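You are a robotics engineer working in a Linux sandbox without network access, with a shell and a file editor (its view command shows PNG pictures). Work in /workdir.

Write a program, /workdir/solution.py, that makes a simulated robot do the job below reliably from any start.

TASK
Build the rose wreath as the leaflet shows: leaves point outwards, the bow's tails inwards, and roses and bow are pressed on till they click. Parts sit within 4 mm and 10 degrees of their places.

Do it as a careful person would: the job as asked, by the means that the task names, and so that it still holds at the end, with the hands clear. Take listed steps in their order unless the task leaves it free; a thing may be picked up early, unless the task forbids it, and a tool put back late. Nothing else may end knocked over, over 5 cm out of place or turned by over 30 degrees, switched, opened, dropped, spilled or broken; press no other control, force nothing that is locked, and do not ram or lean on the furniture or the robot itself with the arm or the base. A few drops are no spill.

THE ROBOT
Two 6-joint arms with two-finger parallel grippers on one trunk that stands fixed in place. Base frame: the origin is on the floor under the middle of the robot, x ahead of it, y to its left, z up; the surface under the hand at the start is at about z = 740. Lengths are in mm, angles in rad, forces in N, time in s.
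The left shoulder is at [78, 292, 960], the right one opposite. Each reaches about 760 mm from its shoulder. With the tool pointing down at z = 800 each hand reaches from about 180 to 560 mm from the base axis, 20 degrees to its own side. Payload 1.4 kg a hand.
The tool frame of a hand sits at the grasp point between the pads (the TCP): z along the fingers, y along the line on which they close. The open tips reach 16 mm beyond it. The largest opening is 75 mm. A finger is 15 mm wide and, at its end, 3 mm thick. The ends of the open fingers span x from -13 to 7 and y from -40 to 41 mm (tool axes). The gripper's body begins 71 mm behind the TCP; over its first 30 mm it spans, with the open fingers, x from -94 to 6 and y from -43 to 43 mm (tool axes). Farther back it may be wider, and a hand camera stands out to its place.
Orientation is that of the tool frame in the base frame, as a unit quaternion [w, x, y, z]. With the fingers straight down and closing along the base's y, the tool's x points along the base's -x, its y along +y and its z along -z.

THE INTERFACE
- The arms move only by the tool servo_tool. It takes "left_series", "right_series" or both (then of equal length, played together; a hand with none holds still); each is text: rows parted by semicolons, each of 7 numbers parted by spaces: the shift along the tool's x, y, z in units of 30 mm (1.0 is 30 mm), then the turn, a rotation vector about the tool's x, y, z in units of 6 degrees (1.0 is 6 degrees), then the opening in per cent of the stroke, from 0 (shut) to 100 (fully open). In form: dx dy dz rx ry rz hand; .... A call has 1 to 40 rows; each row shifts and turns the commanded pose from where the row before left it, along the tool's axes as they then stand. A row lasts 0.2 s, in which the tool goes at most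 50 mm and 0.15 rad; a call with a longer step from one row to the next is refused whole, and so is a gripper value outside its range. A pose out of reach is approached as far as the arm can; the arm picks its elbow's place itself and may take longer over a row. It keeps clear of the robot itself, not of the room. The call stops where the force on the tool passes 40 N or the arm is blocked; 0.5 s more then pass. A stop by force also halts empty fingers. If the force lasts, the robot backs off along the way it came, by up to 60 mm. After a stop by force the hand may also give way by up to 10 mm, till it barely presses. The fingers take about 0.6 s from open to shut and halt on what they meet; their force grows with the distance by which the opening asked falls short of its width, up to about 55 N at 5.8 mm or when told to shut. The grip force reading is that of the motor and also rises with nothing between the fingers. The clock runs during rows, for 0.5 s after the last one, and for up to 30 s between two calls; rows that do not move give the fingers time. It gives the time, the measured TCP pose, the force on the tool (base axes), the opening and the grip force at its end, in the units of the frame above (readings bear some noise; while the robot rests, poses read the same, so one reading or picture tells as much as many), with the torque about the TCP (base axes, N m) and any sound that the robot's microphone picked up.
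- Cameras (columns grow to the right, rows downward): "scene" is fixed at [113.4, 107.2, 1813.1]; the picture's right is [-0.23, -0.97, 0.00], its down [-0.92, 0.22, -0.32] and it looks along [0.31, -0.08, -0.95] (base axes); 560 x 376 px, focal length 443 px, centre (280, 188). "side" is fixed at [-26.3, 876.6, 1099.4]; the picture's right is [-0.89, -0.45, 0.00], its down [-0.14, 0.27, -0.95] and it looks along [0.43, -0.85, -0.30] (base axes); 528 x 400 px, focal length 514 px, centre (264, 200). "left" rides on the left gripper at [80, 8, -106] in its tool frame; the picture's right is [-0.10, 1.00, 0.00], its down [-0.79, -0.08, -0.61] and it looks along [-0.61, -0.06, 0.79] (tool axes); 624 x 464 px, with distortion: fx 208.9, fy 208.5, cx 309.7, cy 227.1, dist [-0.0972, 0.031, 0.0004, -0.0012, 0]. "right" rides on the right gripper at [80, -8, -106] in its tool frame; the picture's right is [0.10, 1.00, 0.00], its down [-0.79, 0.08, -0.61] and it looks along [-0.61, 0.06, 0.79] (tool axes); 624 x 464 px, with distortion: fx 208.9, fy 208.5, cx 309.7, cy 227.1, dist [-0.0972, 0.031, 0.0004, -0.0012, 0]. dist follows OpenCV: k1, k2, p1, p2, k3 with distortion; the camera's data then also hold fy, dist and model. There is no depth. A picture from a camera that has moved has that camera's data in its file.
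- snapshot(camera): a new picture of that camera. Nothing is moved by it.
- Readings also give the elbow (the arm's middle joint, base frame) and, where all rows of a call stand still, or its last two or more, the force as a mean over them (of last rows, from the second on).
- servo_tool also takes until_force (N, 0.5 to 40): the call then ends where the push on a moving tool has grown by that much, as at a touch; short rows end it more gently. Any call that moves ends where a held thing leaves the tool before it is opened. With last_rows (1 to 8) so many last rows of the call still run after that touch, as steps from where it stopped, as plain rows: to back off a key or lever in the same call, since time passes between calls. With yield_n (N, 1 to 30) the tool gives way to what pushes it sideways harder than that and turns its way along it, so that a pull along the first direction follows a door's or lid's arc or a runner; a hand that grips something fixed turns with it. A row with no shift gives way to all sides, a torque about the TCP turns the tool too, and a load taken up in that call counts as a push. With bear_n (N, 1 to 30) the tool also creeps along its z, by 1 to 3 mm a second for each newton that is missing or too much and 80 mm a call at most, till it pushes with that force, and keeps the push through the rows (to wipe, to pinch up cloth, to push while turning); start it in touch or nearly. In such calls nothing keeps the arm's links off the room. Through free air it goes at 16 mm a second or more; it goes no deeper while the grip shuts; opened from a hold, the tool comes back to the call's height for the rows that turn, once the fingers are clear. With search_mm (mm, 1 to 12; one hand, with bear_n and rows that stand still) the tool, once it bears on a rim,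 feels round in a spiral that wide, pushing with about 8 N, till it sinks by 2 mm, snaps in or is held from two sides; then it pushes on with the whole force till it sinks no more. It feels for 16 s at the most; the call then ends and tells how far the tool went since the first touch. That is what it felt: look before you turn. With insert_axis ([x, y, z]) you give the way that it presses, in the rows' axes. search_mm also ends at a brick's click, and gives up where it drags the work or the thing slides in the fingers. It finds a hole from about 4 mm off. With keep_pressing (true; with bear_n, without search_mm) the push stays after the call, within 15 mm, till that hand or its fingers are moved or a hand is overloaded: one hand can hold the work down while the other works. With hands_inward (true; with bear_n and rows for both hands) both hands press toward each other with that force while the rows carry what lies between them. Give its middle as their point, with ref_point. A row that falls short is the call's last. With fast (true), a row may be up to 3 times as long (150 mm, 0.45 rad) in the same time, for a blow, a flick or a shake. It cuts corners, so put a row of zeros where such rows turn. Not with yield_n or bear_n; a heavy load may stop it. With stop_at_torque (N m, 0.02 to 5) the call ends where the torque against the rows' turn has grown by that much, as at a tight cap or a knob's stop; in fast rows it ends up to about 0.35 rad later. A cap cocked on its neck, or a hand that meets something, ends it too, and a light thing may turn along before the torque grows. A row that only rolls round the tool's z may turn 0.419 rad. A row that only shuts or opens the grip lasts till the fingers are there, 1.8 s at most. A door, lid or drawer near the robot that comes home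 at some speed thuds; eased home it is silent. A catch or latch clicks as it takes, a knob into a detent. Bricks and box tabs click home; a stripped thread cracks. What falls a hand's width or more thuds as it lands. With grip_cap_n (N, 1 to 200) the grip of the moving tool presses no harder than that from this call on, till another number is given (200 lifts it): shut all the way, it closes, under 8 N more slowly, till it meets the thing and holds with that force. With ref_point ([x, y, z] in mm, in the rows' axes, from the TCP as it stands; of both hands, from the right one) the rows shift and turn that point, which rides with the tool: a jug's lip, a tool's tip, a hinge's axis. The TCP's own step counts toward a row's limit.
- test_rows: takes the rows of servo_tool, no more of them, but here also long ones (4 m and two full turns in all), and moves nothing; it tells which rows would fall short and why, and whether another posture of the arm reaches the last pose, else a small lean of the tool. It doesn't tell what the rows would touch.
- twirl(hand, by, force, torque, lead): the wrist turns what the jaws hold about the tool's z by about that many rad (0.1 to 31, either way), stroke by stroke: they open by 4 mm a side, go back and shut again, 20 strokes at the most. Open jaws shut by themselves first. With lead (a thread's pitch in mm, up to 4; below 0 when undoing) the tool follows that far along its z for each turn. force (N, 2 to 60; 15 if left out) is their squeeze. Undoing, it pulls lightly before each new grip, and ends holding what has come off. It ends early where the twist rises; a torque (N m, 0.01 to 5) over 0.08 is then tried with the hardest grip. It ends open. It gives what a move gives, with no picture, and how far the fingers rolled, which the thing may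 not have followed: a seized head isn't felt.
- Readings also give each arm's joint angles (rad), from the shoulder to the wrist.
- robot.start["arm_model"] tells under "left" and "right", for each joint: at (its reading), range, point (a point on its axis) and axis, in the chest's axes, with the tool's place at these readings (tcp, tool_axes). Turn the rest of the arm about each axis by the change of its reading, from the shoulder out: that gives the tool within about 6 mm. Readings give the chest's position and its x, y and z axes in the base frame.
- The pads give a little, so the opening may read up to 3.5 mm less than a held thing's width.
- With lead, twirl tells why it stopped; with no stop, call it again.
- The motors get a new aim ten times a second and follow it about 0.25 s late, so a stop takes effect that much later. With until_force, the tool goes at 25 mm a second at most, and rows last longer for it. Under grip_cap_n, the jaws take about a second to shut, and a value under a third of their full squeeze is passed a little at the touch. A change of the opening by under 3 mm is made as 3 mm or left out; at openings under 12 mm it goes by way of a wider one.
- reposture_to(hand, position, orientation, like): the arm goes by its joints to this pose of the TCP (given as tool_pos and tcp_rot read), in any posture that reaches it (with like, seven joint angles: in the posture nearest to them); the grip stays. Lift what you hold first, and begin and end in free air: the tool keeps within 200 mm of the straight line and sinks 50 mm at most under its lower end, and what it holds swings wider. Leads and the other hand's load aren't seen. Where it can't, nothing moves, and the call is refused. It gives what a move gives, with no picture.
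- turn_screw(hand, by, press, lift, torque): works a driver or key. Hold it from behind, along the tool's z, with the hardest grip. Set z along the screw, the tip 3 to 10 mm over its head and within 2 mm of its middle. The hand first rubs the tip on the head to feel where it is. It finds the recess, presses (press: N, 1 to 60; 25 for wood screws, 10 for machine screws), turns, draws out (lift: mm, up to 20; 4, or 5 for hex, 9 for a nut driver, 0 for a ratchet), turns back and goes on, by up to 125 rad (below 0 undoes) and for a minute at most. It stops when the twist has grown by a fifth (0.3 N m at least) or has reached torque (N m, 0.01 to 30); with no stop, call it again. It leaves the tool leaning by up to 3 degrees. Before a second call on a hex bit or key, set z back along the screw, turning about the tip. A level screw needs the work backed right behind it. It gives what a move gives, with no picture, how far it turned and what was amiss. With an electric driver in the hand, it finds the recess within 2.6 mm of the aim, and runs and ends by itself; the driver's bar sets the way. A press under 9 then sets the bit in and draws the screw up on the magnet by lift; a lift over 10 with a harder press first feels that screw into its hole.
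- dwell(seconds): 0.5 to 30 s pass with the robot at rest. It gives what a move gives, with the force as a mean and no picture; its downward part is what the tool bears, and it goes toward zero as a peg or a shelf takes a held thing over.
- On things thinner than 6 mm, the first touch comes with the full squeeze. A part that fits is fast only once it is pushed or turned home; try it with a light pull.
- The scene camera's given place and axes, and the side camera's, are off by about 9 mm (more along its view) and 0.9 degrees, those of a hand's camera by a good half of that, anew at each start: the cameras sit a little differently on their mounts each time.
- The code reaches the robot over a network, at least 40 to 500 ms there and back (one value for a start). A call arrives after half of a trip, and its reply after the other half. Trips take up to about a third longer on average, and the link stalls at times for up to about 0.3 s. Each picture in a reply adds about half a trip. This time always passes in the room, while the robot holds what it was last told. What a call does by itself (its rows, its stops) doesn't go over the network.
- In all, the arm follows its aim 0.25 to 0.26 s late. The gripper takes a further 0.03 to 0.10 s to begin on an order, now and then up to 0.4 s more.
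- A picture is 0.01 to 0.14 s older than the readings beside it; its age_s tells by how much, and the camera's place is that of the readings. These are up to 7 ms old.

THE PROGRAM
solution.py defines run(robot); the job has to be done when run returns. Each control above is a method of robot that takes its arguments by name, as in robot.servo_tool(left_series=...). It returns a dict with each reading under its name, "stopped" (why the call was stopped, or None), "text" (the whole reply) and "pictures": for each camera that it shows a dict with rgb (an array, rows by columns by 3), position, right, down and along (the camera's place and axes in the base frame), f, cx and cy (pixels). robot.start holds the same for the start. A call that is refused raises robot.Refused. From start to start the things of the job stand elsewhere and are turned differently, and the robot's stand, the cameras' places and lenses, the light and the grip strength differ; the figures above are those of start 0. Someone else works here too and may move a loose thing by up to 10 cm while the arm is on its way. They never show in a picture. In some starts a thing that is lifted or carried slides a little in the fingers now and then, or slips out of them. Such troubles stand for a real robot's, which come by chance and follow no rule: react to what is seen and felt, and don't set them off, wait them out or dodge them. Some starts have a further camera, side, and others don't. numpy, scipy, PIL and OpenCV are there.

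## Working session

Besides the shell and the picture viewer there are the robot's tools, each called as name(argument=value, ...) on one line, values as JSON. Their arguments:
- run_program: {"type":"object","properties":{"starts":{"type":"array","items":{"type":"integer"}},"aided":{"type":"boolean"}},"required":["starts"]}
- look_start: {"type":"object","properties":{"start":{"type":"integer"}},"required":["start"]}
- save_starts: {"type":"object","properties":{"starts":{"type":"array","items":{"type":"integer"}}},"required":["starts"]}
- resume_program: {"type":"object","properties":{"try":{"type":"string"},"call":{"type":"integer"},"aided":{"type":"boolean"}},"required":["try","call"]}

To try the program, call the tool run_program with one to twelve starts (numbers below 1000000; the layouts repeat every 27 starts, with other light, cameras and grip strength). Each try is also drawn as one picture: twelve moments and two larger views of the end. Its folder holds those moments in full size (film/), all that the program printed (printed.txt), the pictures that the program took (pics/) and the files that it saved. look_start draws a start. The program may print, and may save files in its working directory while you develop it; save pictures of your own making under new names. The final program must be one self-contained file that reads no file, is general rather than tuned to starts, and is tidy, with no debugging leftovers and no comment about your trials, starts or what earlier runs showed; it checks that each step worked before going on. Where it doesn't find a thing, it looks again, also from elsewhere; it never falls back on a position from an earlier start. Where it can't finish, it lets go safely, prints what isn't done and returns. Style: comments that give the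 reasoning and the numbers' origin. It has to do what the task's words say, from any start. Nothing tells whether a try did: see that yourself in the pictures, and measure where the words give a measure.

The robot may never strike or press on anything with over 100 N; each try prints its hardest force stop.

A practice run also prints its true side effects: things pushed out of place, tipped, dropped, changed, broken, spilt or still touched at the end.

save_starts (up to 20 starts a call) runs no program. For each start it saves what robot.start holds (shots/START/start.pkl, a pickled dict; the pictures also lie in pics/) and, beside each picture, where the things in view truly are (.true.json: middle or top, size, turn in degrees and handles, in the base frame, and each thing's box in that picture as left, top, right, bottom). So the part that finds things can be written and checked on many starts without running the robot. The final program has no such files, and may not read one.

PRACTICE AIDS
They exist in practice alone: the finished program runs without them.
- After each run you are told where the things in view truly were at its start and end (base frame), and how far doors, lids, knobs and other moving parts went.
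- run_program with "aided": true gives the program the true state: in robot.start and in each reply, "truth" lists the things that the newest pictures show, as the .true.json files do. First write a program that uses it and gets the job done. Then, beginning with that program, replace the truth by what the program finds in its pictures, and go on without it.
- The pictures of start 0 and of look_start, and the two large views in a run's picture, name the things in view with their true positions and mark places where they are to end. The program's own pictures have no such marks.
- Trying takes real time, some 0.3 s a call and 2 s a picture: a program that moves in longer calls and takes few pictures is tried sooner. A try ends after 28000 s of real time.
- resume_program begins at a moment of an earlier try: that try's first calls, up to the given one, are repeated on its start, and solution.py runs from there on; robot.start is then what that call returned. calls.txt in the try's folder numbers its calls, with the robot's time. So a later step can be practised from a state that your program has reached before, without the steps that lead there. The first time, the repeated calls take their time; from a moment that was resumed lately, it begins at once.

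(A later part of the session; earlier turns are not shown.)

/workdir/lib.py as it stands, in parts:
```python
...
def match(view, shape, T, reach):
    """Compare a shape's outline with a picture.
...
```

View /workdir/tmp/seen.png

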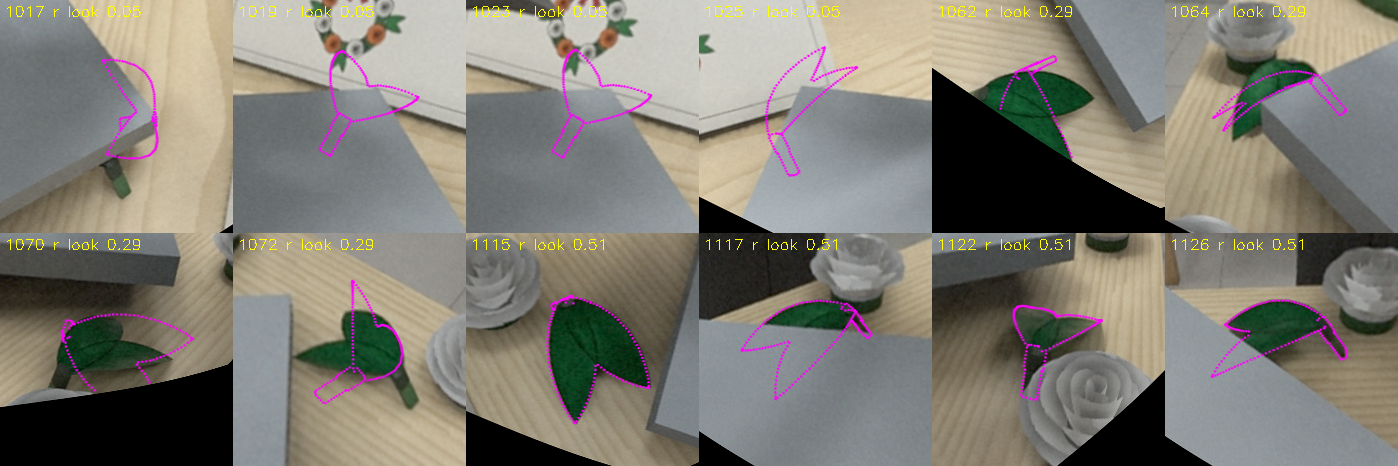

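View /workdir/runs/048_start3/film.png

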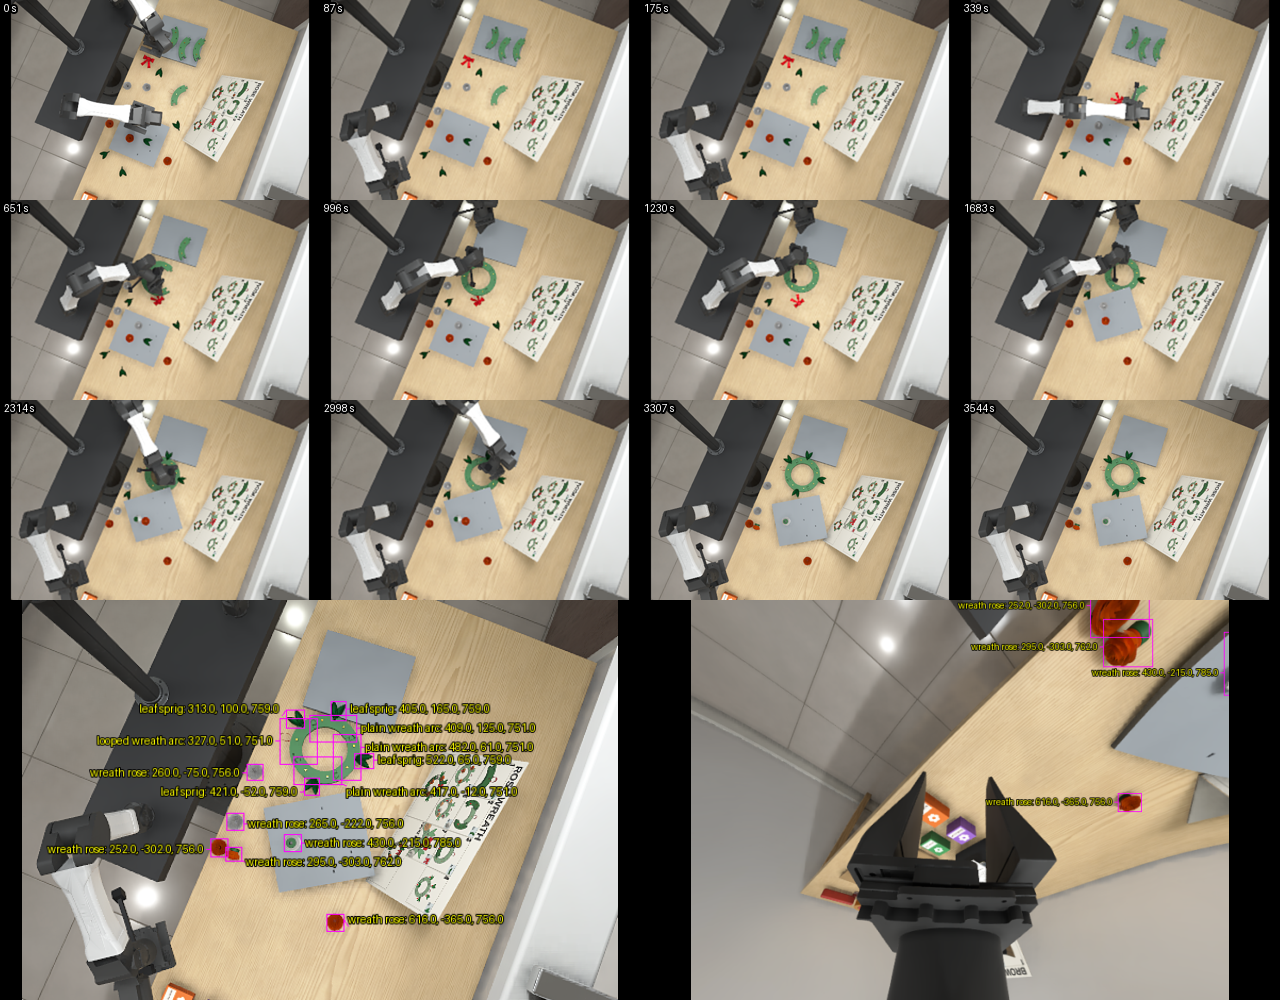

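```bash
cd /workdir && export OMP_NUM_THREADS=1; awk '$1>=795 && $1<=830' runs/048_start3/log.txt | cut -c1-170 | sed -E 's/  +/ /g' | grep -v "cpu" | head -40; sed -n 795,822p runs/048_start3/calls.txt | tr '\n' ';'; python3 seen.py 048_start3 220 795-822 5
```

```text
 795 measure [-1. -0.3 -0.9 -1.5 -2.9 0.3] [105. 181.] [161. 195.] ring 0.69 [-0.3 -0.7 0.4] [-0.2 -0.6 0.3] [-0.1 -0.5 0.3] [-0.1 -0.3 0.3]
 795 holds leaf 0 [ 0.6 -1.1 1.3] [ 0.2 1.6 -0.7]
 795 FETCH leaf [ 466.5 -324.1 758.5] tilt 3
 801 plan 0.8 right grip 0 cost 0.0 lean 27 room 0.75 at [ 467.8 -322.9 758.5]
 804 before [-0.3 -1.3 -0.3] [153.] [195.]
 809 width 36.4 37.2 [-1. 1.1 -0.1]
 811 held 0 [-0. -0.1 0.3 0.4 0.2 0.4] [123.] [180.]
 811 BRING 0.5 seat (3, -1) [400.2 146.2 776. ] lean 30 room 0.22
 815 witness 1.3 0.0 265.0 [-0.7 0.5 0.6] own [-0. -0.9 0.4]
 817 measure [-0. 1.2 -0.1 2.3 0.1 1.1] [ 11. 155.] [ 52. 180.] ring 0.89 [ 0.3 -0.2 -0.7] [ 0.6 1. -0.5] [-0.4 0.6 -0.4] [-0.2 1.8 -0.3]
 824 settle [-0. 1. 1. 5. -1. 4.] [ 5. 21. 10. 24. 5. 6.] [-1.3 -1.7 1.5]
 825 settle [-0. 1. 1. 5. -1. 6.] [ 5. 16. 11. 23. 6. 8.] [-1.7 -2.2 1.1]
 826 settle [-0. 1. 1. 5. -1. 6.] [ 5. 17. 10. 24. 6. 12.] [-1.3 -2.2 0.8]
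 827 settle [-0. 1. 2. 5. -2. 4.] [ 5. 16. 10. 23. 6. 17.] [-1.1 -1. 0.5]
 830 measure [-0. 0. -0. -0.1 0. -0. ] [ 16. 152.] [ 61. 180.] ring 0.90 [0.2 0.6 0.6] [0.4 0.6 0.7] [0.2 0.7 0.8] [0.2 0.7 0.8]
795 1417.4 s snapshot;796 1420.3 s servo_tool;797 1423.8 s servo_tool;798 1427.0 s servo_tool;799 1427.2 s snapshot;800 1431.6 s servo_tool;801 1431.9 s snapshot;802 1434.7 s servo_tool;803 1436.0 s servo_tool;804 1436.2 s snapshot;805 1437.9 s servo_tool;806 1439.4 s servo_tool;807 1441.4 s servo_tool;808 1442.9 s servo_tool;809 1444.8 s servo_tool;810 1446.8 s servo_tool;811 1447.0 s snapshot;812 1448.8 s servo_tool;813 1453.1 s servo_tool;814 1454.4 s servo_tool;815 1458.1 s servo_tool;816 1458.4 s snapshot;817 1458.7 s snapshot;818 1461.2 s servo_tool;819 1462.7 s servo_tool;820 1464.2 s servo_tool;821 1465.8 s servo_tool;822 1467.3 s servo_tool;
```

View /workdir/tmp/seen.png

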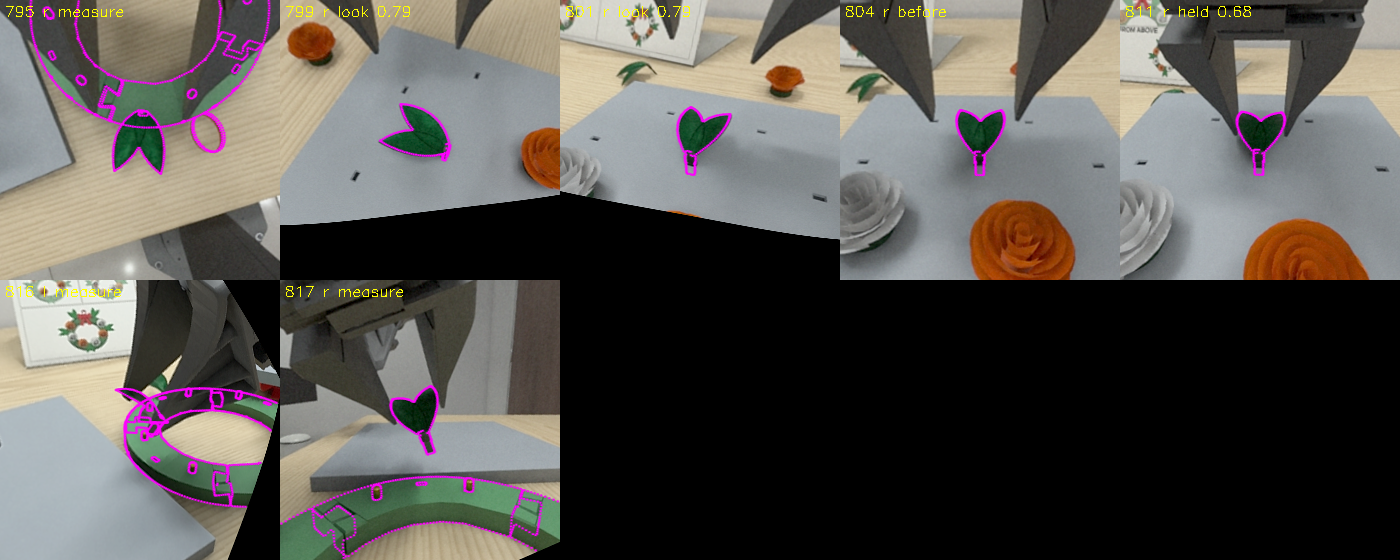

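```bash
cd /workdir && export OMP_NUM_THREADS=1; cat > leaves.py <<'E'
import sys,re
for run in sys.argv[1:]:
    out=''
    for l in open(f'/workdir/runs/{run}/log.txt'):
        l=re.sub(r'\s+',' ',l).replace('[ ','[').replace(' ]',']').strip()
        if 'BRING' in l: last=l
        if 'witness' in l: last+=' |'+l.split('witness')[1]
        if 'leaf over' in l:
            if last: out+='\n'+last; last=None
            out+='\n   '+l.split()[0]+' '+l.split('over ')[1]
        elif re.match(r'\d+ leaf \[',l): out+=' '+{'-0.45':'p','-0.2,':'S','0, 0,':'D'}[l.split('[')[1][:5]]+'['+l.split('[')[2]
        elif 'holds leaf' in l and out and not out.endswith('|'): out+=' H'+l.split('leaf')[1]+'|'
    print(run,out)
E
python3 leaves.py 048_start3
```

```text
048_start3 
460 BRING 0.4 seat (3, -1) [379.3 122.8 782.3] lean 21 room 0.19 | 1.3 0.0 265.0 [-0.6 0.5 0.6] own [0. -0.9 0.5]
   482 [2.5 4. 3.3] p[3.1 2.3 -2.9] S[1.2 1.2 -4.1] D[2.4 3.8 -4.1]
   508 [2.5 3.7 2.6] p[2.2 1.9 -3.3] S[-0.4 0.3 -4.6] D[0.4 1.5 -4.7]
   539 [2.5 5.1 4.1] p[1.7 2.7 -3.2] S[-0.1 2. -4.6] D[1.5 5.5 -4.3]
   561 [1.4 2.3 2.2] p[1.5 0.7 -3.2] S[-0.8 -0.4 -4.6] D[-1. -0.1 -4.3]
   586 [3. 4.8 2.6] p[2.8 0.2 -3.] S[1. -1.1 -4.5] D[0.6 -0.9 -4.3]
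   605 [0.5 2.8 2.4] p[-1. 3.3 -2.9] S[-2.6 2.1 -4.3] D[-2.7 2.5 -4.1]
   629 [3.5 2.7 2.5] p[2. 3. -2.4] p[2.3 3.2 -2.1] p[2.2 3. -2.] S[1. 2.1 -3.] D[1.3 2.5 -2.7]
   662 [2.3 5.7 3.] p[2.2 5.4 -1.5] p[2.1 5.2 -1.3] p[2.4 4.6 -1.5]
   689 [1. 1.7 2.] p[-0.9 3.6 -0.9] p[-0.8 3.5 -0.7] p[-0.6 3.3 -0.6]
   711 [3.6 4. 2.] p[3.8 4.6 -0.8]
715 BRING 0.6 seat (2, -1) [515.6 51.8 777.5] lean 31 room 0.22 | own [-0.9 0. 0.3]
   733 [2. 2.9 2.9] p[0.9 4. -0.9] p[2.1 2.3 -2.6] S[1. 0.8 -10.2] H 2 [0.9 0.1 0.3] [-0.4 2.7 0.3]|
755 BRING 0.8 seat (0, -1) [308.7 84.1 781.9] lean 21 room 0.26 | 1.3 0.0 265.0 [-0. 0.8 0.5] own [-0.1 -0.3 0.9]
   782 [0.3 6. 6.7] p[1.2 0.4 -3.8] S[0.3 1. -9.] D[0.8 1.2 -9.4] H 0 [0.6 -1.1 1.3] [0.2 1.6 -0.7]|
811 BRING 0.5 seat (3, -1) [400.2 146.2 776.] lean 30 room 0.22 | 1.3 0.0 265.0 [-0.7 0.5 0.6] own [-0. -0.9 0.4]
   840 [3.3 5.5 4.8] p[2.5 5.7 -1.] p[2.5 5.7 -1.] p[2.5 5.6 -1.]
   873 [3.6 5.6 4.6] p[3.6 5.6 -0.6]
   901 [1.8 5.5 3.7] p[1.2 7.1 -0.6] p[1.8 6.9 -0.7] p[2.5 6.8 -0.6]
   935 [3. 3.8 3.8] p[1.6 4.8 -1.4] p[2. 4.3 -1.6] p[2. 4.2 -1.5] S[0.2 3.9 0.1]
   964 [3.6 5.9 3.4] p[2.5 5.6 -1.1] p[2.5 5.8 -1.1] p[2.6 5.7 -1.]
   994 [0.5 3.6 3.1] p[0.8 3.7 -1.8] p[1.2 3.3 -1.9] p[1.5 2.5 -2.5] S[0.1 0.6 -9.1] D[0.4 1.1 -9.9] H 3 [0.4 -0.4 0.4] [-0.6 2.8 -0.3]|
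1605 BRING 0.3 seat (1, 1) [421.2 -65.6 781.2] lean 15 room 0.28 | 1.7 0.0 320.0 [0.5 0.7 0.5] own [-0.2 -0.1 1.]
   1624 [2.2 3.9 2.] p[1.7 2.3 -1.1] p[1.4 0.7 -1.7] p[1.7 0. -2.7] S[1.8 -0.4 -8.5] D[1.1 0.2 -9.3] D[1.4 0.3 -9.1] H 1 [0.6 -0.2 1.] [0.6 2.6 -0.3]|
```

```bash
cd /workdir && export OMP_NUM_THREADS=1; python3 seen.py 048_start3 70 476-492,532-548,838-845 6 0,0,0; awk '$1>=460 && $1<=540' runs/048_start3/log.txt | cut -c1-130 | sed -E 's/  +/ /g' | grep -E "settle|measure" | head -24
```

```text
 467 measure [-0.2 1.4 -0.5 0.7 0.2 0.5] [ 24. 156.] [124. 179.] ring 0.87 [ 0.3 -0.8 -0.9] [ 1.3 0.9 -1.4] [-1.5 0.8 -0
 472 measure [-0. 0.4 -0.1 0.6 0.1 0.1] [ 15. 142.] [113. 179.] ring 0.85 [-0.7 1.1 -0. ] [-1. 0.6 -0.2] [-0.5 0.3 0
 478 settle [-0. -1. 9. -5. -1. -1.] [ 1. -19. 21. -13. -7. -6.] [ 0.9 1.3 -1.8]
 479 settle [-0. -1. 9. -6. 0. 1.] [ 1. -20. 30. -19. -4. -4.] [ 2.6 3.1 -1.3]
 480 settle [-0. -1. 7. -6. -1. -0.] [ -0. -23. 30. -24. -7. -4.] [ 3.3 3.8 -1.3]
 481 settle [-0. -1. 7. -6. -1. -0.] [ -0. -24. 30. -25. -6. -4.] [ 3.1 4.1 -2.2]
 485 measure [-0.1 0.6 -0.2 0.3 0. 0.1] [ 30. 145.] [109. 179.] ring 0.90 [-0.6 -0.4 -0.4] [-1. -0.7 -0.5] [-0.4 -0.7 -0
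 488 measure [ 0.2 -0.2 0. 0. -0.2 -0.2] [ 7. 142.] [ 63. 177.] ring 0.80 [0.6 1.4 0.5] [1.1 1.6 0.7] [0.9 1.9 0.5] [1.1 
 491 measure [ 0.1 -0.3 0.2 -0.2 -0.1 -0. ] [ 7. 140.] [ 59. 177.] ring 0.82 [ 0.6 0.3 -0.5] [ 0.7 0.7 -0.5] [ 0.3 0.5 -0
 499 settle [-0. 1. 0. 3. 4. -5.] [ 7. 26. 8. 21. 7. -10.] [-1.6 -1.9 1.4]
 500 settle [ 0. 0. 1. -7. 3. -6.] [ 5. 25. 9. 11. 9. -9.] [-2.4 -2.5 1.2]
 501 settle [-0. 0. 3. -9. 2. -3.] [ 4. 16. 10. -12. 6. -10.] [-0.9 -1.5 1. ]
 502 settle [-0. 1. 1. -5. 3. -5.] [ 5. 16. 9. -15. 8. -9.] [-0.6 -1.1 1.3]
 505 measure [-0.2 0.6 -0.1 0.2 0.2 0.1] [ 23. 140.] [112. 178.] ring 0.86 [ 0. -1.3 0.6] [-0.1 -1.6 0.6] [ 0.1 -1.8 0
 511 measure [-0.1 0.4 -0.1 -0.2 -0.2 -0.1] [ 34. 146.] [115. 181.] ring 0.90 [-1.3 0.1 -0.6] [-1.7 -0.3 -0.8] [-1.1 -0.2 -0
 514 measure [ 0.2 -0.2 0.1 -0.2 -0.1 -0.1] [ 5. 132.] [ 69. 178.] ring 0.80 [0.7 1.1 0.3] [1.1 1.2 0.5] [0.8 1.2 0.3] [1.1 
 517 measure [ 0.1 -0.3 0.2 -0.9 -0.3 -0.1] [ 6. 137.] [ 61. 176.] ring 0.81 [ 0.3 0.5 -0.3] [ 0.3 0.5 -0.2] [ 0.3 0.5 -0
 525 settle [ 1. -0. 3. 5. 1. 0.] [ 9. -16. 15. 23. -4. -15.] [ 2. 1.8 -1.3]
 526 settle [-0. -0. 4. -1. 1. -1.] [ 9. -16. 20. 18. -4. -8.] [ 1.8 1.7 -1.6]
 529 measure [-0.1 0.4 -0. -0.1 0. -0. ] [ 24. 139.] [114. 178.] ring 0.87 [-0.3 -1.7 0.5] [-0.5 -1.7 0.4] [-0.3 -1.7 0
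 535 settle [ 1. 1. -5. 13. 0. -5.] [ 6. -15. -14. 31. -8. -9.] [-0.7 -0.4 -2.5]
 536 settle [ 1. -1. -0. 9. 2. -4.] [ 6. 12. -14. 26. -6. -12.] [-2.4 -2.4 0.2]
 537 settle [ 0. 0. 6. -3. 2. -3.] [ 6. -13. -4. 16. 8. -14.] [-1.5 -1.9 -1.2]
 538 settle [ 1. 1. 4. 0. 2. -4.] [ 6. -13. 10. -4. 11. -9.] [ 0.3 0.6 -1.2]
```

View /workdir/tmp/seen.png

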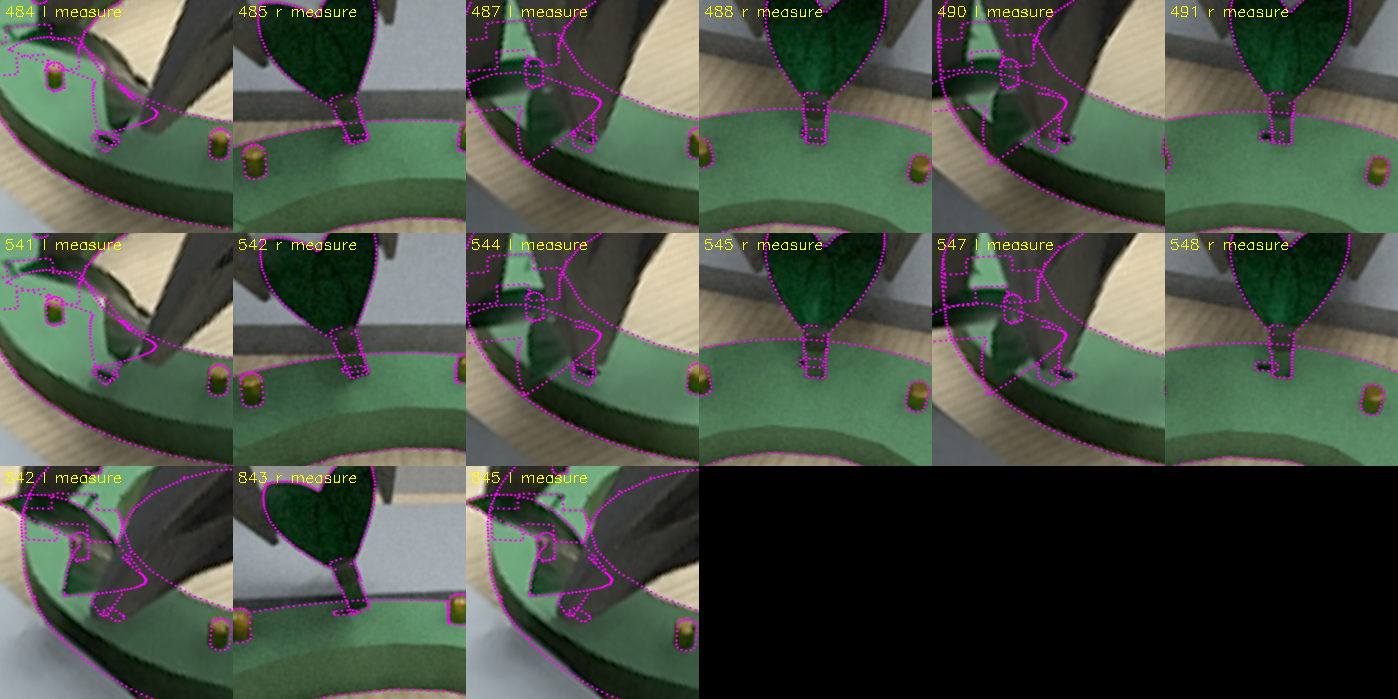

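```bash
cd /workdir && export OMP_NUM_THREADS=1; python3 leaves.py 048_start1 048_start5 048_start9 | cut -c1-190
```

```text
048_start1 
352 BRING 0.1 seat (2, -1) [319.1 110.1 780.8] lean 8 room 0.24 | 1.3 0.0 265.0 [0.1 0.8 0.6] own [-0.4 -0.3 0.9]
   372 [1.2 4.3 3.7] p[1.9 1.6 -3.3] S[1. 0. -8.6] D[1.3 0.3 -8.7] H 2 [1.2 -0.1 1.4] [-0.7 3. -0.2]|
423 BRING 0.1 seat (3, 1) [432.9 -6.3 781.6] lean 8 room 0.31 | 1.5 0.0 320.0 [-0.1 0.8 0.5] own [-0.2 -0.4 0.9]
   444 [2.4 2.9 1.5] p[1.6 2.5 -1.4] p[2.6 1. -3.4] S[0.6 0.1 -9.5] D[0.4 0.6 -9.3] H 3 [0.3 -0.1 0.8] [0.2 3.4 0.5]|
514 BRING 0.1 seat (1, -1) [433.2 223. 780.6] lean 10 room 0.61 | 1.5 0.0 320.0 [-0. -0.8 0.6] own [-0.2 0.4 0.9]
   534 [1.3 3.9 2.6] p[1.9 3.7 0.9]
   549 [2.3 2.9 2.2] p[1.6 2.7 0.8]
   565 [1.4 4.5 3.] p[0.7 8. 1.8]
   583 [1.9 2.8 2.9] p[1.1 4.1 0.7]
   600 [2.2 4.6 2.4] p[1.2 3.9 0.5]
   617 [0.5 3.6 3.] p[-0.3 5.6 0.9]
   628 [3.6 2.5 2.4] p[1.9 4.7 0.6]
   645 [1.3 5.6 2.8] p[0. 5.2 0.8]
   664 [-0. 2.1 2.8] p[0.3 4.3 0.3]
   676 [3.7 4.9 2.7] p[1.5 6.4 1.]
680 BRING 0.1 seat (1, -1) [432.9 221.4 781.9] lean 7 room 0.59 | 1.6 0.0 320.0 [-0.3 -0.8 0.5] own [-0.2 0.4 0.9]
   700 [2.1 2.8 2.1] p[1.4 1. -2.1] p[1.9 1.1 -2.8] S[1.2 0.1 -8.8] D[0.6 0.5 -9.4] D[0.4 0.4 -9.4] H 1 [0.4 0.3 0.8] [0.9 3.3 0.7]|
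758 BRING 0.3 seat (0, -1) [525.8 156.5 782.] lean 15 room 0.32 | 1.5 0.0 320.0 [0.3 -0.8 0.6] own [-0.9 -0.1 0.5]
   769 [2.1 2.9 2.5] p[1. 1.4 -3.5] S[-0. 0.1 -9.3] D[0. 0.6 -9.4] H 0 [0.1 0. 0.7] [-0.2 3.3 -0.3]|
797 BRING 0.3 seat (0, 1) [522. 56.5 782.1] lean 15 room 0.17 | 1.7 0.0 320.0 [-0.2 -0.8 0.5] own [-0.8 0.2 0.5]
   808 [1.2 3.2 2.4] p[0.7 1.2 -3.2] S[0.2 0.3 -9.3] D[0.5 0.7 -9.9] H 0 [0.3 -0.3 0.4] [-1.2 3.1 -0.3]|
048_start5 
433 BRING 0.5 seat (0, -1) [389.1 146.6 777.8] lean 29 room 0.23 | 1.3 0.0 265.0 [-0.7 0.5 0.6] own [-0. -0.9 0.3]
   447 [1.8 3.8 2.5] p[1.4 2.8 -1.9] p[1.5 1.4 -3.8] S[0.2 0.5 -9.8] H 0 [0.1 0.2 0.6] [-0. 3.6 -0.4]|
602 BRING 0.2 seat (0, -1) [300.1 93.6 781.5] lean 13 room 0.32 | 1.3 0.0 265.0 [0.2 0.8 0.6] own [-0.3 -0.2 0.9]
   615 [2. 3.3 2.5] p[2.2 2.9 -1.9] p[2.2 2.6 -1.1] p[1.8 0.8 -3.4] S[0.6 0.1 -8.9] D[0.9 0.6 -8.5] H 0 [0.9 -0. 1.5] [0.5 2.1 0.1]|
654 BRING 0.4 seat (3, -1) [487.9 94.2 777.8] lean 22 room 0.42 | 1.5 0.0 320.0 [0.5 -0.7 0.5] own [-0.9 -0.2 0.5]
   668 [2.3 2.9 2.7] p[2.2 5.1 -1.4] p[2.5 5.2 -1.4] p[2.5 5. -1.4]
   701 [2.6 4.6 3.5] p[2.1 3.8 -1.9] p[2. 3.6 -2.] p[2.1 3.4 -2.1] S[1.9 3. 0.]
   726 [2. 4. 2.6] p[5.9 4.9 -0.6]
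   744 [2.6 1.9 2.7] p[2.5 0.8 -1.6] p[1.8 1.7 -3.9] S[0.5 0.3 -9.9] H 3 [-0.1 0.8 0.8] [-2.2 2.9 0.1]|
048_start9 
532 BRING 0.2 seat (2, -1) [276.2 40.1 781.8] lean 6 room 0.42 | 1.4 0.0 265.0 [-0. 0.9 0.5] own [-0.2 -0.3 0.9]
   553 [2. 3.3 3.] p[1.4 2.3 -0.6] p[1.3 0.4 -1.6] p[1.4 0.8 -2.6] S[1.1 0.3 -7.2] D[0.9 0.8 -8.5] D[0.9 1.1 -8.5] H 2 [0.7 -0.8 1.2] [-0.6 2.9 -0.2]|
589 BRING 0.4 seat (0, 1) [492. -13.8 776.3] lean 15 room 0.16 | 1.4 0.0 265.0 [0.1 0.8 0.6] own [-0.8 0. 0.5]
   612 [2.1 4.1 2.9] p[1. 1.6 -3.8] S[-0.2 0.5 -9.4] D[-0.2 0.6 -9.4] H 0 [-0.1 -0.2 1.] [1.3 3. 0.2]|
672 BRING 0.2 seat (1, -1) [387.8 147.3 782.5] lean 12 room 0.54 | 2.0 0.0 320.0 [0.5 -0.8 0.3] own [-0.2 0.1 1.]
   687 [1.7 3.7 2.4] p[1.3 3.3 -0.7] p[1.4 2.3 -1.] p[2.1 -0.1 -2.7] S[1.7 -1.4 -8.4] D[1.5 -0.6 -8.7] H 1 [0.5 0.4 1.] [-0.7 2.8 -0.1]|
726 BRING 0.5 seat (0, -1) [482.7 89. 779.4] lean 29 room 0.22 | 1.4 0.0 320.0 [-0.1 0.8 0.6] own [-0.8 -0.4 0.4]
   744 [2. 3.6 2.8] p[3.2 2.6 -0.7] p[2.6 1.8 -0.8] p[2.3 0.1 -0.7]
   768 [1.8 2.9 2.] p[1.8 3.4 -1.1] p[1.2 3.1 -1.7] p[0.8 1.5 -3.8] S[-0.4 0.6 -9.3] D[-0.3 0.6 -9.4] H 0 [-0. 0.2 0.6] [0.3 3.6 0.5]|
805 BRING 0.3 seat (3, 1) [397.2 -72.2 782.3] lean 14 room 0.37 | 1.7 0.0 320.0 [0.5 0.7 0.5] own [-0.2 -0.1 1.]
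   827 [2.1 3.8 2.2] p[2. 2.9 -0.6] p[1.9 2.3 -0.6] p[1.5 0.2 -2.3] S[1.6 -0.6 -7.7] D[1.2 0.6 -8.5] D[1.4 0.7 -8.4] H 3 [1. 0.3 1.8] [-0.4 2.3 0.3]|
```

```bash
cd /workdir && export OMP_NUM_THREADS=1; cat > roses.py <<'E'
import sys,re
for run in sys.argv[1:]:
    out=''
    for l in open(f'/workdir/runs/{run}/log.txt'):
        l=re.sub(r'\s+',' ',l).replace('[ ','[').replace(' ]',']').strip()
        if 'FETCH' in l: kind=l.split()[2]
        if 'BRING' in l: last=kind+' '+l
        if 'witness' in l: last+=' |'+l.split('witness')[1]
        if 'peg over' in l:
            if last: out+='\n'+last+'\n  '; last=None
            out+=' '+l.split()[0]+' '+l.split('over ')[1]
        elif 'peg down' in l: out+='>'+l.split('down ')[1].split(']')[0]+']'
        elif ' press ' in l and ('snap' in l or 'press 32' in l): out+=' P'+l.split()[2]+l.split()[-1]
    print(run,out)
E
python3 roses.py 048_start1 048_start9 | cut -c1-520
```

```text
048_start1 
orange 850 BRING 0.0 seat (3, 0) [391.2 35.3 778.8] lean 1 room 0.38 | 2.3 0.0 265.0 [0.3 0.9 0.4] own [-0.3 0.3 0.9]
   865 [-0.4 -0.2 9.6]>[0.6 0.2 5.9] 879 [-0. -0.2 9.6]>[0.3 -0.4 3.3] P20snap
orange 902 BRING 0.1 seat (2, 0) [351.8 140.1 775.9] lean 19 room 0.24 | 1.3 0.0 320.0 [-0.4 0.7 0.5] own [-0.1 -0.7 0.7]
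   923 [-0.1 0.1 10.6]>[0.9 1.6 6.7] 939 [0.8 1. 11.2]>[1. 0.9 6.6] 963 [-1.5 -0.8 8.2]>[-0.5 1.5 6.4] 979 [1. -0.4 10.6]>[2.7 0.5 7.5] 994 [1.1 0.9 9.9]>[3.2 1.9 7.5] 1009 [-1. -0.3 10.]>[-0.5 1.4 8.3] 1016 [1.6 -0.8 9.9]>[2.2 0.6 7.2] 1035 [1.1 3.8 13.]>[0.6 4.4 8.4] 1052 [-0.5 -1.3 8.8]>[0.8 0.2 5.5]
orange 1053 BRING 0.1 seat (2, 0) [348.7 142.3 776.6] lean 20 room 0.22 | 1.3 0.0 265.0 [0.3 0.8 0.5] own [-0.7 -0.2 0.7]
   1067 [0.2 0.3 9.7]>[0.1 0.3 4.5] 1081 [0.1 0.8 11.5]>[0.9 0.1 6.2] 1090 [-0.4 -0.1 9.9]>[0.5 -0.3 5.] 1105 [-0.1 -1.4 9.4]>[0.5 -0.7 6.5] 1119 [0.8 0.9 10.5]>[0.5 -0.5 2.7] P20snap
orange 1143 BRING 0.0 seat (1, 0) [457.3 182. 779.5] lean 2 room 0.35 | 1.6 0.0 215.0 [-0. -0.9 0.4] own [-0.4 0.1 0.9]
   1158 [-0.1 -0.4 9.5]>[1.1 0. 2.8] P26snap
white 1198 BRING 0.9 seat (2, 0) [346. 76.6 777.3] lean 19 room 0.40 | 1.8 0.0 265.0 [-0.2 0.9 0.5] own [0.2 -0. 1.]
   1219 [0.5 -1.2 10.1]>[0.8 -0.4 8.5] 1232 [0.1 -0.1 10.]>[-1.4 1.1 6.5] 1247 [-0.6 -0.6 9.4]>[0. -0.5 7.7] 1264 [0.1 -1.2 10.]>[0.8 -1.4 9.3] 1276 [0.9 1. 9.3]>[1.5 1.2 8.7] 1286 [-1.2 -0.1 9.7]>[-0.6 0.3 8.6] 1303 [1.3 -0.8 10.5]>[2.9 -1.6 8.9] 1323 [-1.3 0.6 8.1]>[-1.7 1.1 6.9] 1332 [-0.7 -1.8 10.1]>[-0.8 -1. 7.7]
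white 1333 BRING 1.0 seat (2, 0) [348.3 71.5 777.6] lean 25 room 0.42 | 1.8 0.0 265.0 [-0.2 0.9 0.5] own [0.1 0. 1.]
   1355 [-0. 0. 10.3]>[0.6 0.3 8.9] 1367 [0.2 0.6 10.2]>[0.7 -0.4 8.8] 1381 [-0.9 0.5 10.5]>[-0.7 0.2 8.7] 1393 [-0. -1.4 10.6]>[0.5 -1.2 9.1] 1402 [0.3 1. 10.]>[0.8 1.2 8.9] 1417 [-1.7 -0. 9.5]>[-2.7 1.2 7.4] 1426 [1.7 -1.5 9.9]>[1.3 -0.6 8.4] 1436 [-0.7 2.5 9.9]>[-0.9 2.3 8.] 1449 [-1.3 -2.1 10.3]>[-1.6 -1.5 4.7]
white 1503 BRING 0.2 seat (2, 0) [354.8 59.5 776.9] lean 23 room 0.45 | 1.2 0.0 265.0 [-0.7 0.5 0.6] own [0.4 -0.6 0.7]
   1519 [-0.5 -0.2 10.3]>[0.4 -0.7 5.7] 1527 [0.4 -0.3 9.8]>[0.3 -0.6 6.] 1542 [-0.9 0.9 12.7]>[0.8 -0. 7.5] 1553 [0.4 -1.4 10.3]>[0.7 -0.7 7.1] 1569 [0.5 1.3 10.4]>[-0.2 1.9 7.4] 1587 [-3. -2.2 8.7]>[-0.8 -0.1 4.7] 1596 [1.4 -1.5 9.6]>[2.3 -1.3 7.4] 1618 [-1. 1.3 10.3]>[-0.4 1.6 7.1] 1630 [-0.3 -2.1 10.]>[-0.5 -0.5 3.3] P20snap
white 1664 BRING 0.6 seat (1, 0) [381.1 163.1 777.6] lean 45 room 0.74 | 1.8 0.0 390.0 [0.6 -0.7 0.5] own [-0.8 -0.4 0.4]
   1678 [0.5 -0.2 10.2]>[0. 0.4 2.4] P20snap
white 1707 BRING 0.3 seat (3, 0) [463.6 25.4 777.1] lean 12 room 0.15 | 1.4 0.0 265.0 [-0.4 0.8 0.5] own [-0.4 -0.5 0.8]
   1726 [0.7 0.1 9.7]>[0.6 -0.1 1.9] P20snap
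bow 1764 BRING 0.3 seat (0, 0) [506. 103.9 782.4] lean 18 room 0.16 | 1.9 0.0 265.0 [-0.9 -0.2 0.5] own [0.1 -0.3 1.]
   1783 [-0.3 -0.1 10.2]>[-2.7 -0.5 7.1] 1800 [0.7 -0.1 9.6]>[3.1 0. 7.7] 1820 [3.2 -0.4 12.5]>[0.5 0.7 2.7] P20snap
048_start9 
orange 884 BRING 0.0 seat (3, 0) [359. -36.9 777.5] lean 11 room 0.42 | 1.8 0.0 390.0 [-0.5 0.7 0.6] own [0.1 -0.3 0.9]
   899 [0. -0.3 10.4]>[0.1 -0.1 8.1] 913 [-0.3 -0. 9.7]>[0.6 -0.3 8.2] 921 [-0.6 0. 10.1]>[-0.5 1.1 4.1] P26snap
orange 943 BRING 0.0 seat (2, 0) [312.7 63.7 779.6] lean 3 room 0.29 | 1.6 0.0 320.0 [0.2 0.8 0.5] own [-0.4 -0.1 0.9]
   957 [-0.4 0.5 10.1]>[0.1 1.4 3.6] P26snap
orange 980 BRING 0.2 seat (1, 0) [418.8 108.7 779.9] lean 23 room 0.19 | 2.0 0.0 265.0 [0.3 0.9 0.4] own [-0.1 0.1 1.]
   996 [-0.1 0.1 9.4]>[0.6 -1.7 4.] P20snap
white 1069 BRING 0.0 seat (2, 0) [315.7 1. 777.4] lean 1 room 0.47 | 2.3 0.0 320.0 [0.4 0.8 0.3] own [-0.3 0.3 0.9]
   1088 [-0.2 -0.5 9.7]>[-1.2 -0. 2.6] P20snap
white 1109 BRING 0.0 seat (3, 0) [425.1 -36.5 780.] lean 1 room 0.27 | 1.6 0.0 265.0 [-0.1 0.8 0.5] own [-0.4 -0.2 0.9]
   1134 [0.5 -0.1 9.6]>[1.7 1.8 7.4] 1158 [1.1 0.3 10.7]>[1. 1.6 7.5] 1176 [-0.2 1.2 10.5]>[0. 1.7 7.2] 1191 [0.7 -0.8 10.4]>[2.6 2.2 7.7] 1205 [1.1 1.5 10.]>[3. 1.1 7.4] 1220 [-2.1 -0.7 9.7]>[-1.1 0.6 2.5] P26snap
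white 1251 BRING 0.1 seat (1, 0) [352.9 108. 778.9] lean 13 room 0.22 | 1.4 0.0 320.0 [0. 0.8 0.5] own [-0.5 -0.3 0.8]
   1272 [0.3 0. 10.3]>[-2.4 0.3 1.9] P20snap
bow 1315 BRING 0.9 seat (0, 0) [464.3 40.6 781.3] lean 22 room 0.47 | 1.7 0.0 320.0 [0. -0.8 0.6] own [-0.7 0.1 0.7]
   1328 [0.7 -0.2 10.3]>[0.5 0.7 1.3] P20snap
```

```bash
cd /workdir && ls && wc -l src/*
```

```text
ba.py
ba_run.py
build.py
cal1.py
cal2.py
cal3.py
dev.py
ed.py
exps
findtest.py
fing.py
fit_leaf.py
fit_rb.py
kin0.py
leaves.py
lib.py
log.sh
montage.py
pics
plot.py
raw.py
reach.py
reach2.py
rect.py
roses.py
runs
seen.py
shapefit.py
shapes0.py
shots
solution.py
src
src_old1
start0
tmp
truth.py
v.py
views.py
wit.py
   187 src/a_base.py
   191 src/b_arm.py
   314 src/c_vision.py
   134 src/d_shapes.py
   128 src/e_calib.py
   107 src/f_space.py
   178 src/fa_find.py
   199 src/g_grasps.py
   258 src/h_bench.py
   135 src/i_wreath.py
   179 src/j_fitting.py
   244 src/k_build.py
  2254 total
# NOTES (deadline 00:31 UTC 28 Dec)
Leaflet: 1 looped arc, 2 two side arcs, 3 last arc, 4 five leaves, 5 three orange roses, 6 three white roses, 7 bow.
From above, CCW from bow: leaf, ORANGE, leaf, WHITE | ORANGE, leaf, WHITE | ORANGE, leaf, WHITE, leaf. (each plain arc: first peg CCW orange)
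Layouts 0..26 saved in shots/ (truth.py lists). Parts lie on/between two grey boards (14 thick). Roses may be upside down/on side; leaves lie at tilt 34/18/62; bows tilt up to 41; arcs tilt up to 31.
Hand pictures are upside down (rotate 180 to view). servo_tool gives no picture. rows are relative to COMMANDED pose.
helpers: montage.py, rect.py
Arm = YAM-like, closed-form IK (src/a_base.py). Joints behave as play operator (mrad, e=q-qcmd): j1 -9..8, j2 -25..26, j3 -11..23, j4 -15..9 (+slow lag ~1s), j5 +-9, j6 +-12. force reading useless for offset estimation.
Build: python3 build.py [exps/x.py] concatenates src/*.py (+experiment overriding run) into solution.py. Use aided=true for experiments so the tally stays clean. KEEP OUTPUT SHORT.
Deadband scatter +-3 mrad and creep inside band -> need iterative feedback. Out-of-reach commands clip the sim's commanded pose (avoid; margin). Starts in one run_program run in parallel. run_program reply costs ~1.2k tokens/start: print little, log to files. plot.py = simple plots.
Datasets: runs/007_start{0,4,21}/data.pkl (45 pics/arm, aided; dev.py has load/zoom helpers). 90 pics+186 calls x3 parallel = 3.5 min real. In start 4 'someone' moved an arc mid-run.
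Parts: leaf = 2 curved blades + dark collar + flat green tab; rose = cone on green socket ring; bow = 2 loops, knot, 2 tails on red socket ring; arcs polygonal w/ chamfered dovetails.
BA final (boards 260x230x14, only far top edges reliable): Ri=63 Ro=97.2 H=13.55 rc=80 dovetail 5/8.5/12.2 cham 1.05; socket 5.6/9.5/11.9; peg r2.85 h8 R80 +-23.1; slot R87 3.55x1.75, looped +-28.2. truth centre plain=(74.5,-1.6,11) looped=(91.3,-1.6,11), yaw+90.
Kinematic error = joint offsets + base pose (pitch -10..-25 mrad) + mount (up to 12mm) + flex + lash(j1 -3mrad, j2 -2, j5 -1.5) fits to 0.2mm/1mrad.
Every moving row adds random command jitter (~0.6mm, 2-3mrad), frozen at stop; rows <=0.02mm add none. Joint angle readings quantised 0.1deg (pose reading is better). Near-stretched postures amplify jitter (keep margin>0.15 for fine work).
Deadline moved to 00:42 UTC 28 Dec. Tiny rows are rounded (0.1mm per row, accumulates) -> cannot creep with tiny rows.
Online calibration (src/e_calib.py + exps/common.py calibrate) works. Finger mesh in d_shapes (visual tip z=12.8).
34 7
res 0.162 4672 tw=2.93(0.08) tt=1.21(0.31) tl=11.31(0.28) cw=3.43(0.08) ct=1.46(0.08) ch=8.50(0.01) x0=-1.07(0.23) y0=1.66(0.26) z0=7.49(0.39) phi=0.32(0.01) L=48.16(0.37) h1=27.25(5.77) h2=-16.24(5.87) h3=1.59(4.37) W=9.39(0.07) pw=0.85(0.01) qw=0.83(0.03) fold=0.14(0.17) fold2=-0.04(0.25) r0=-0.01(0.01) r1=0.04(0.06) bend=-1.00(0.14)
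```

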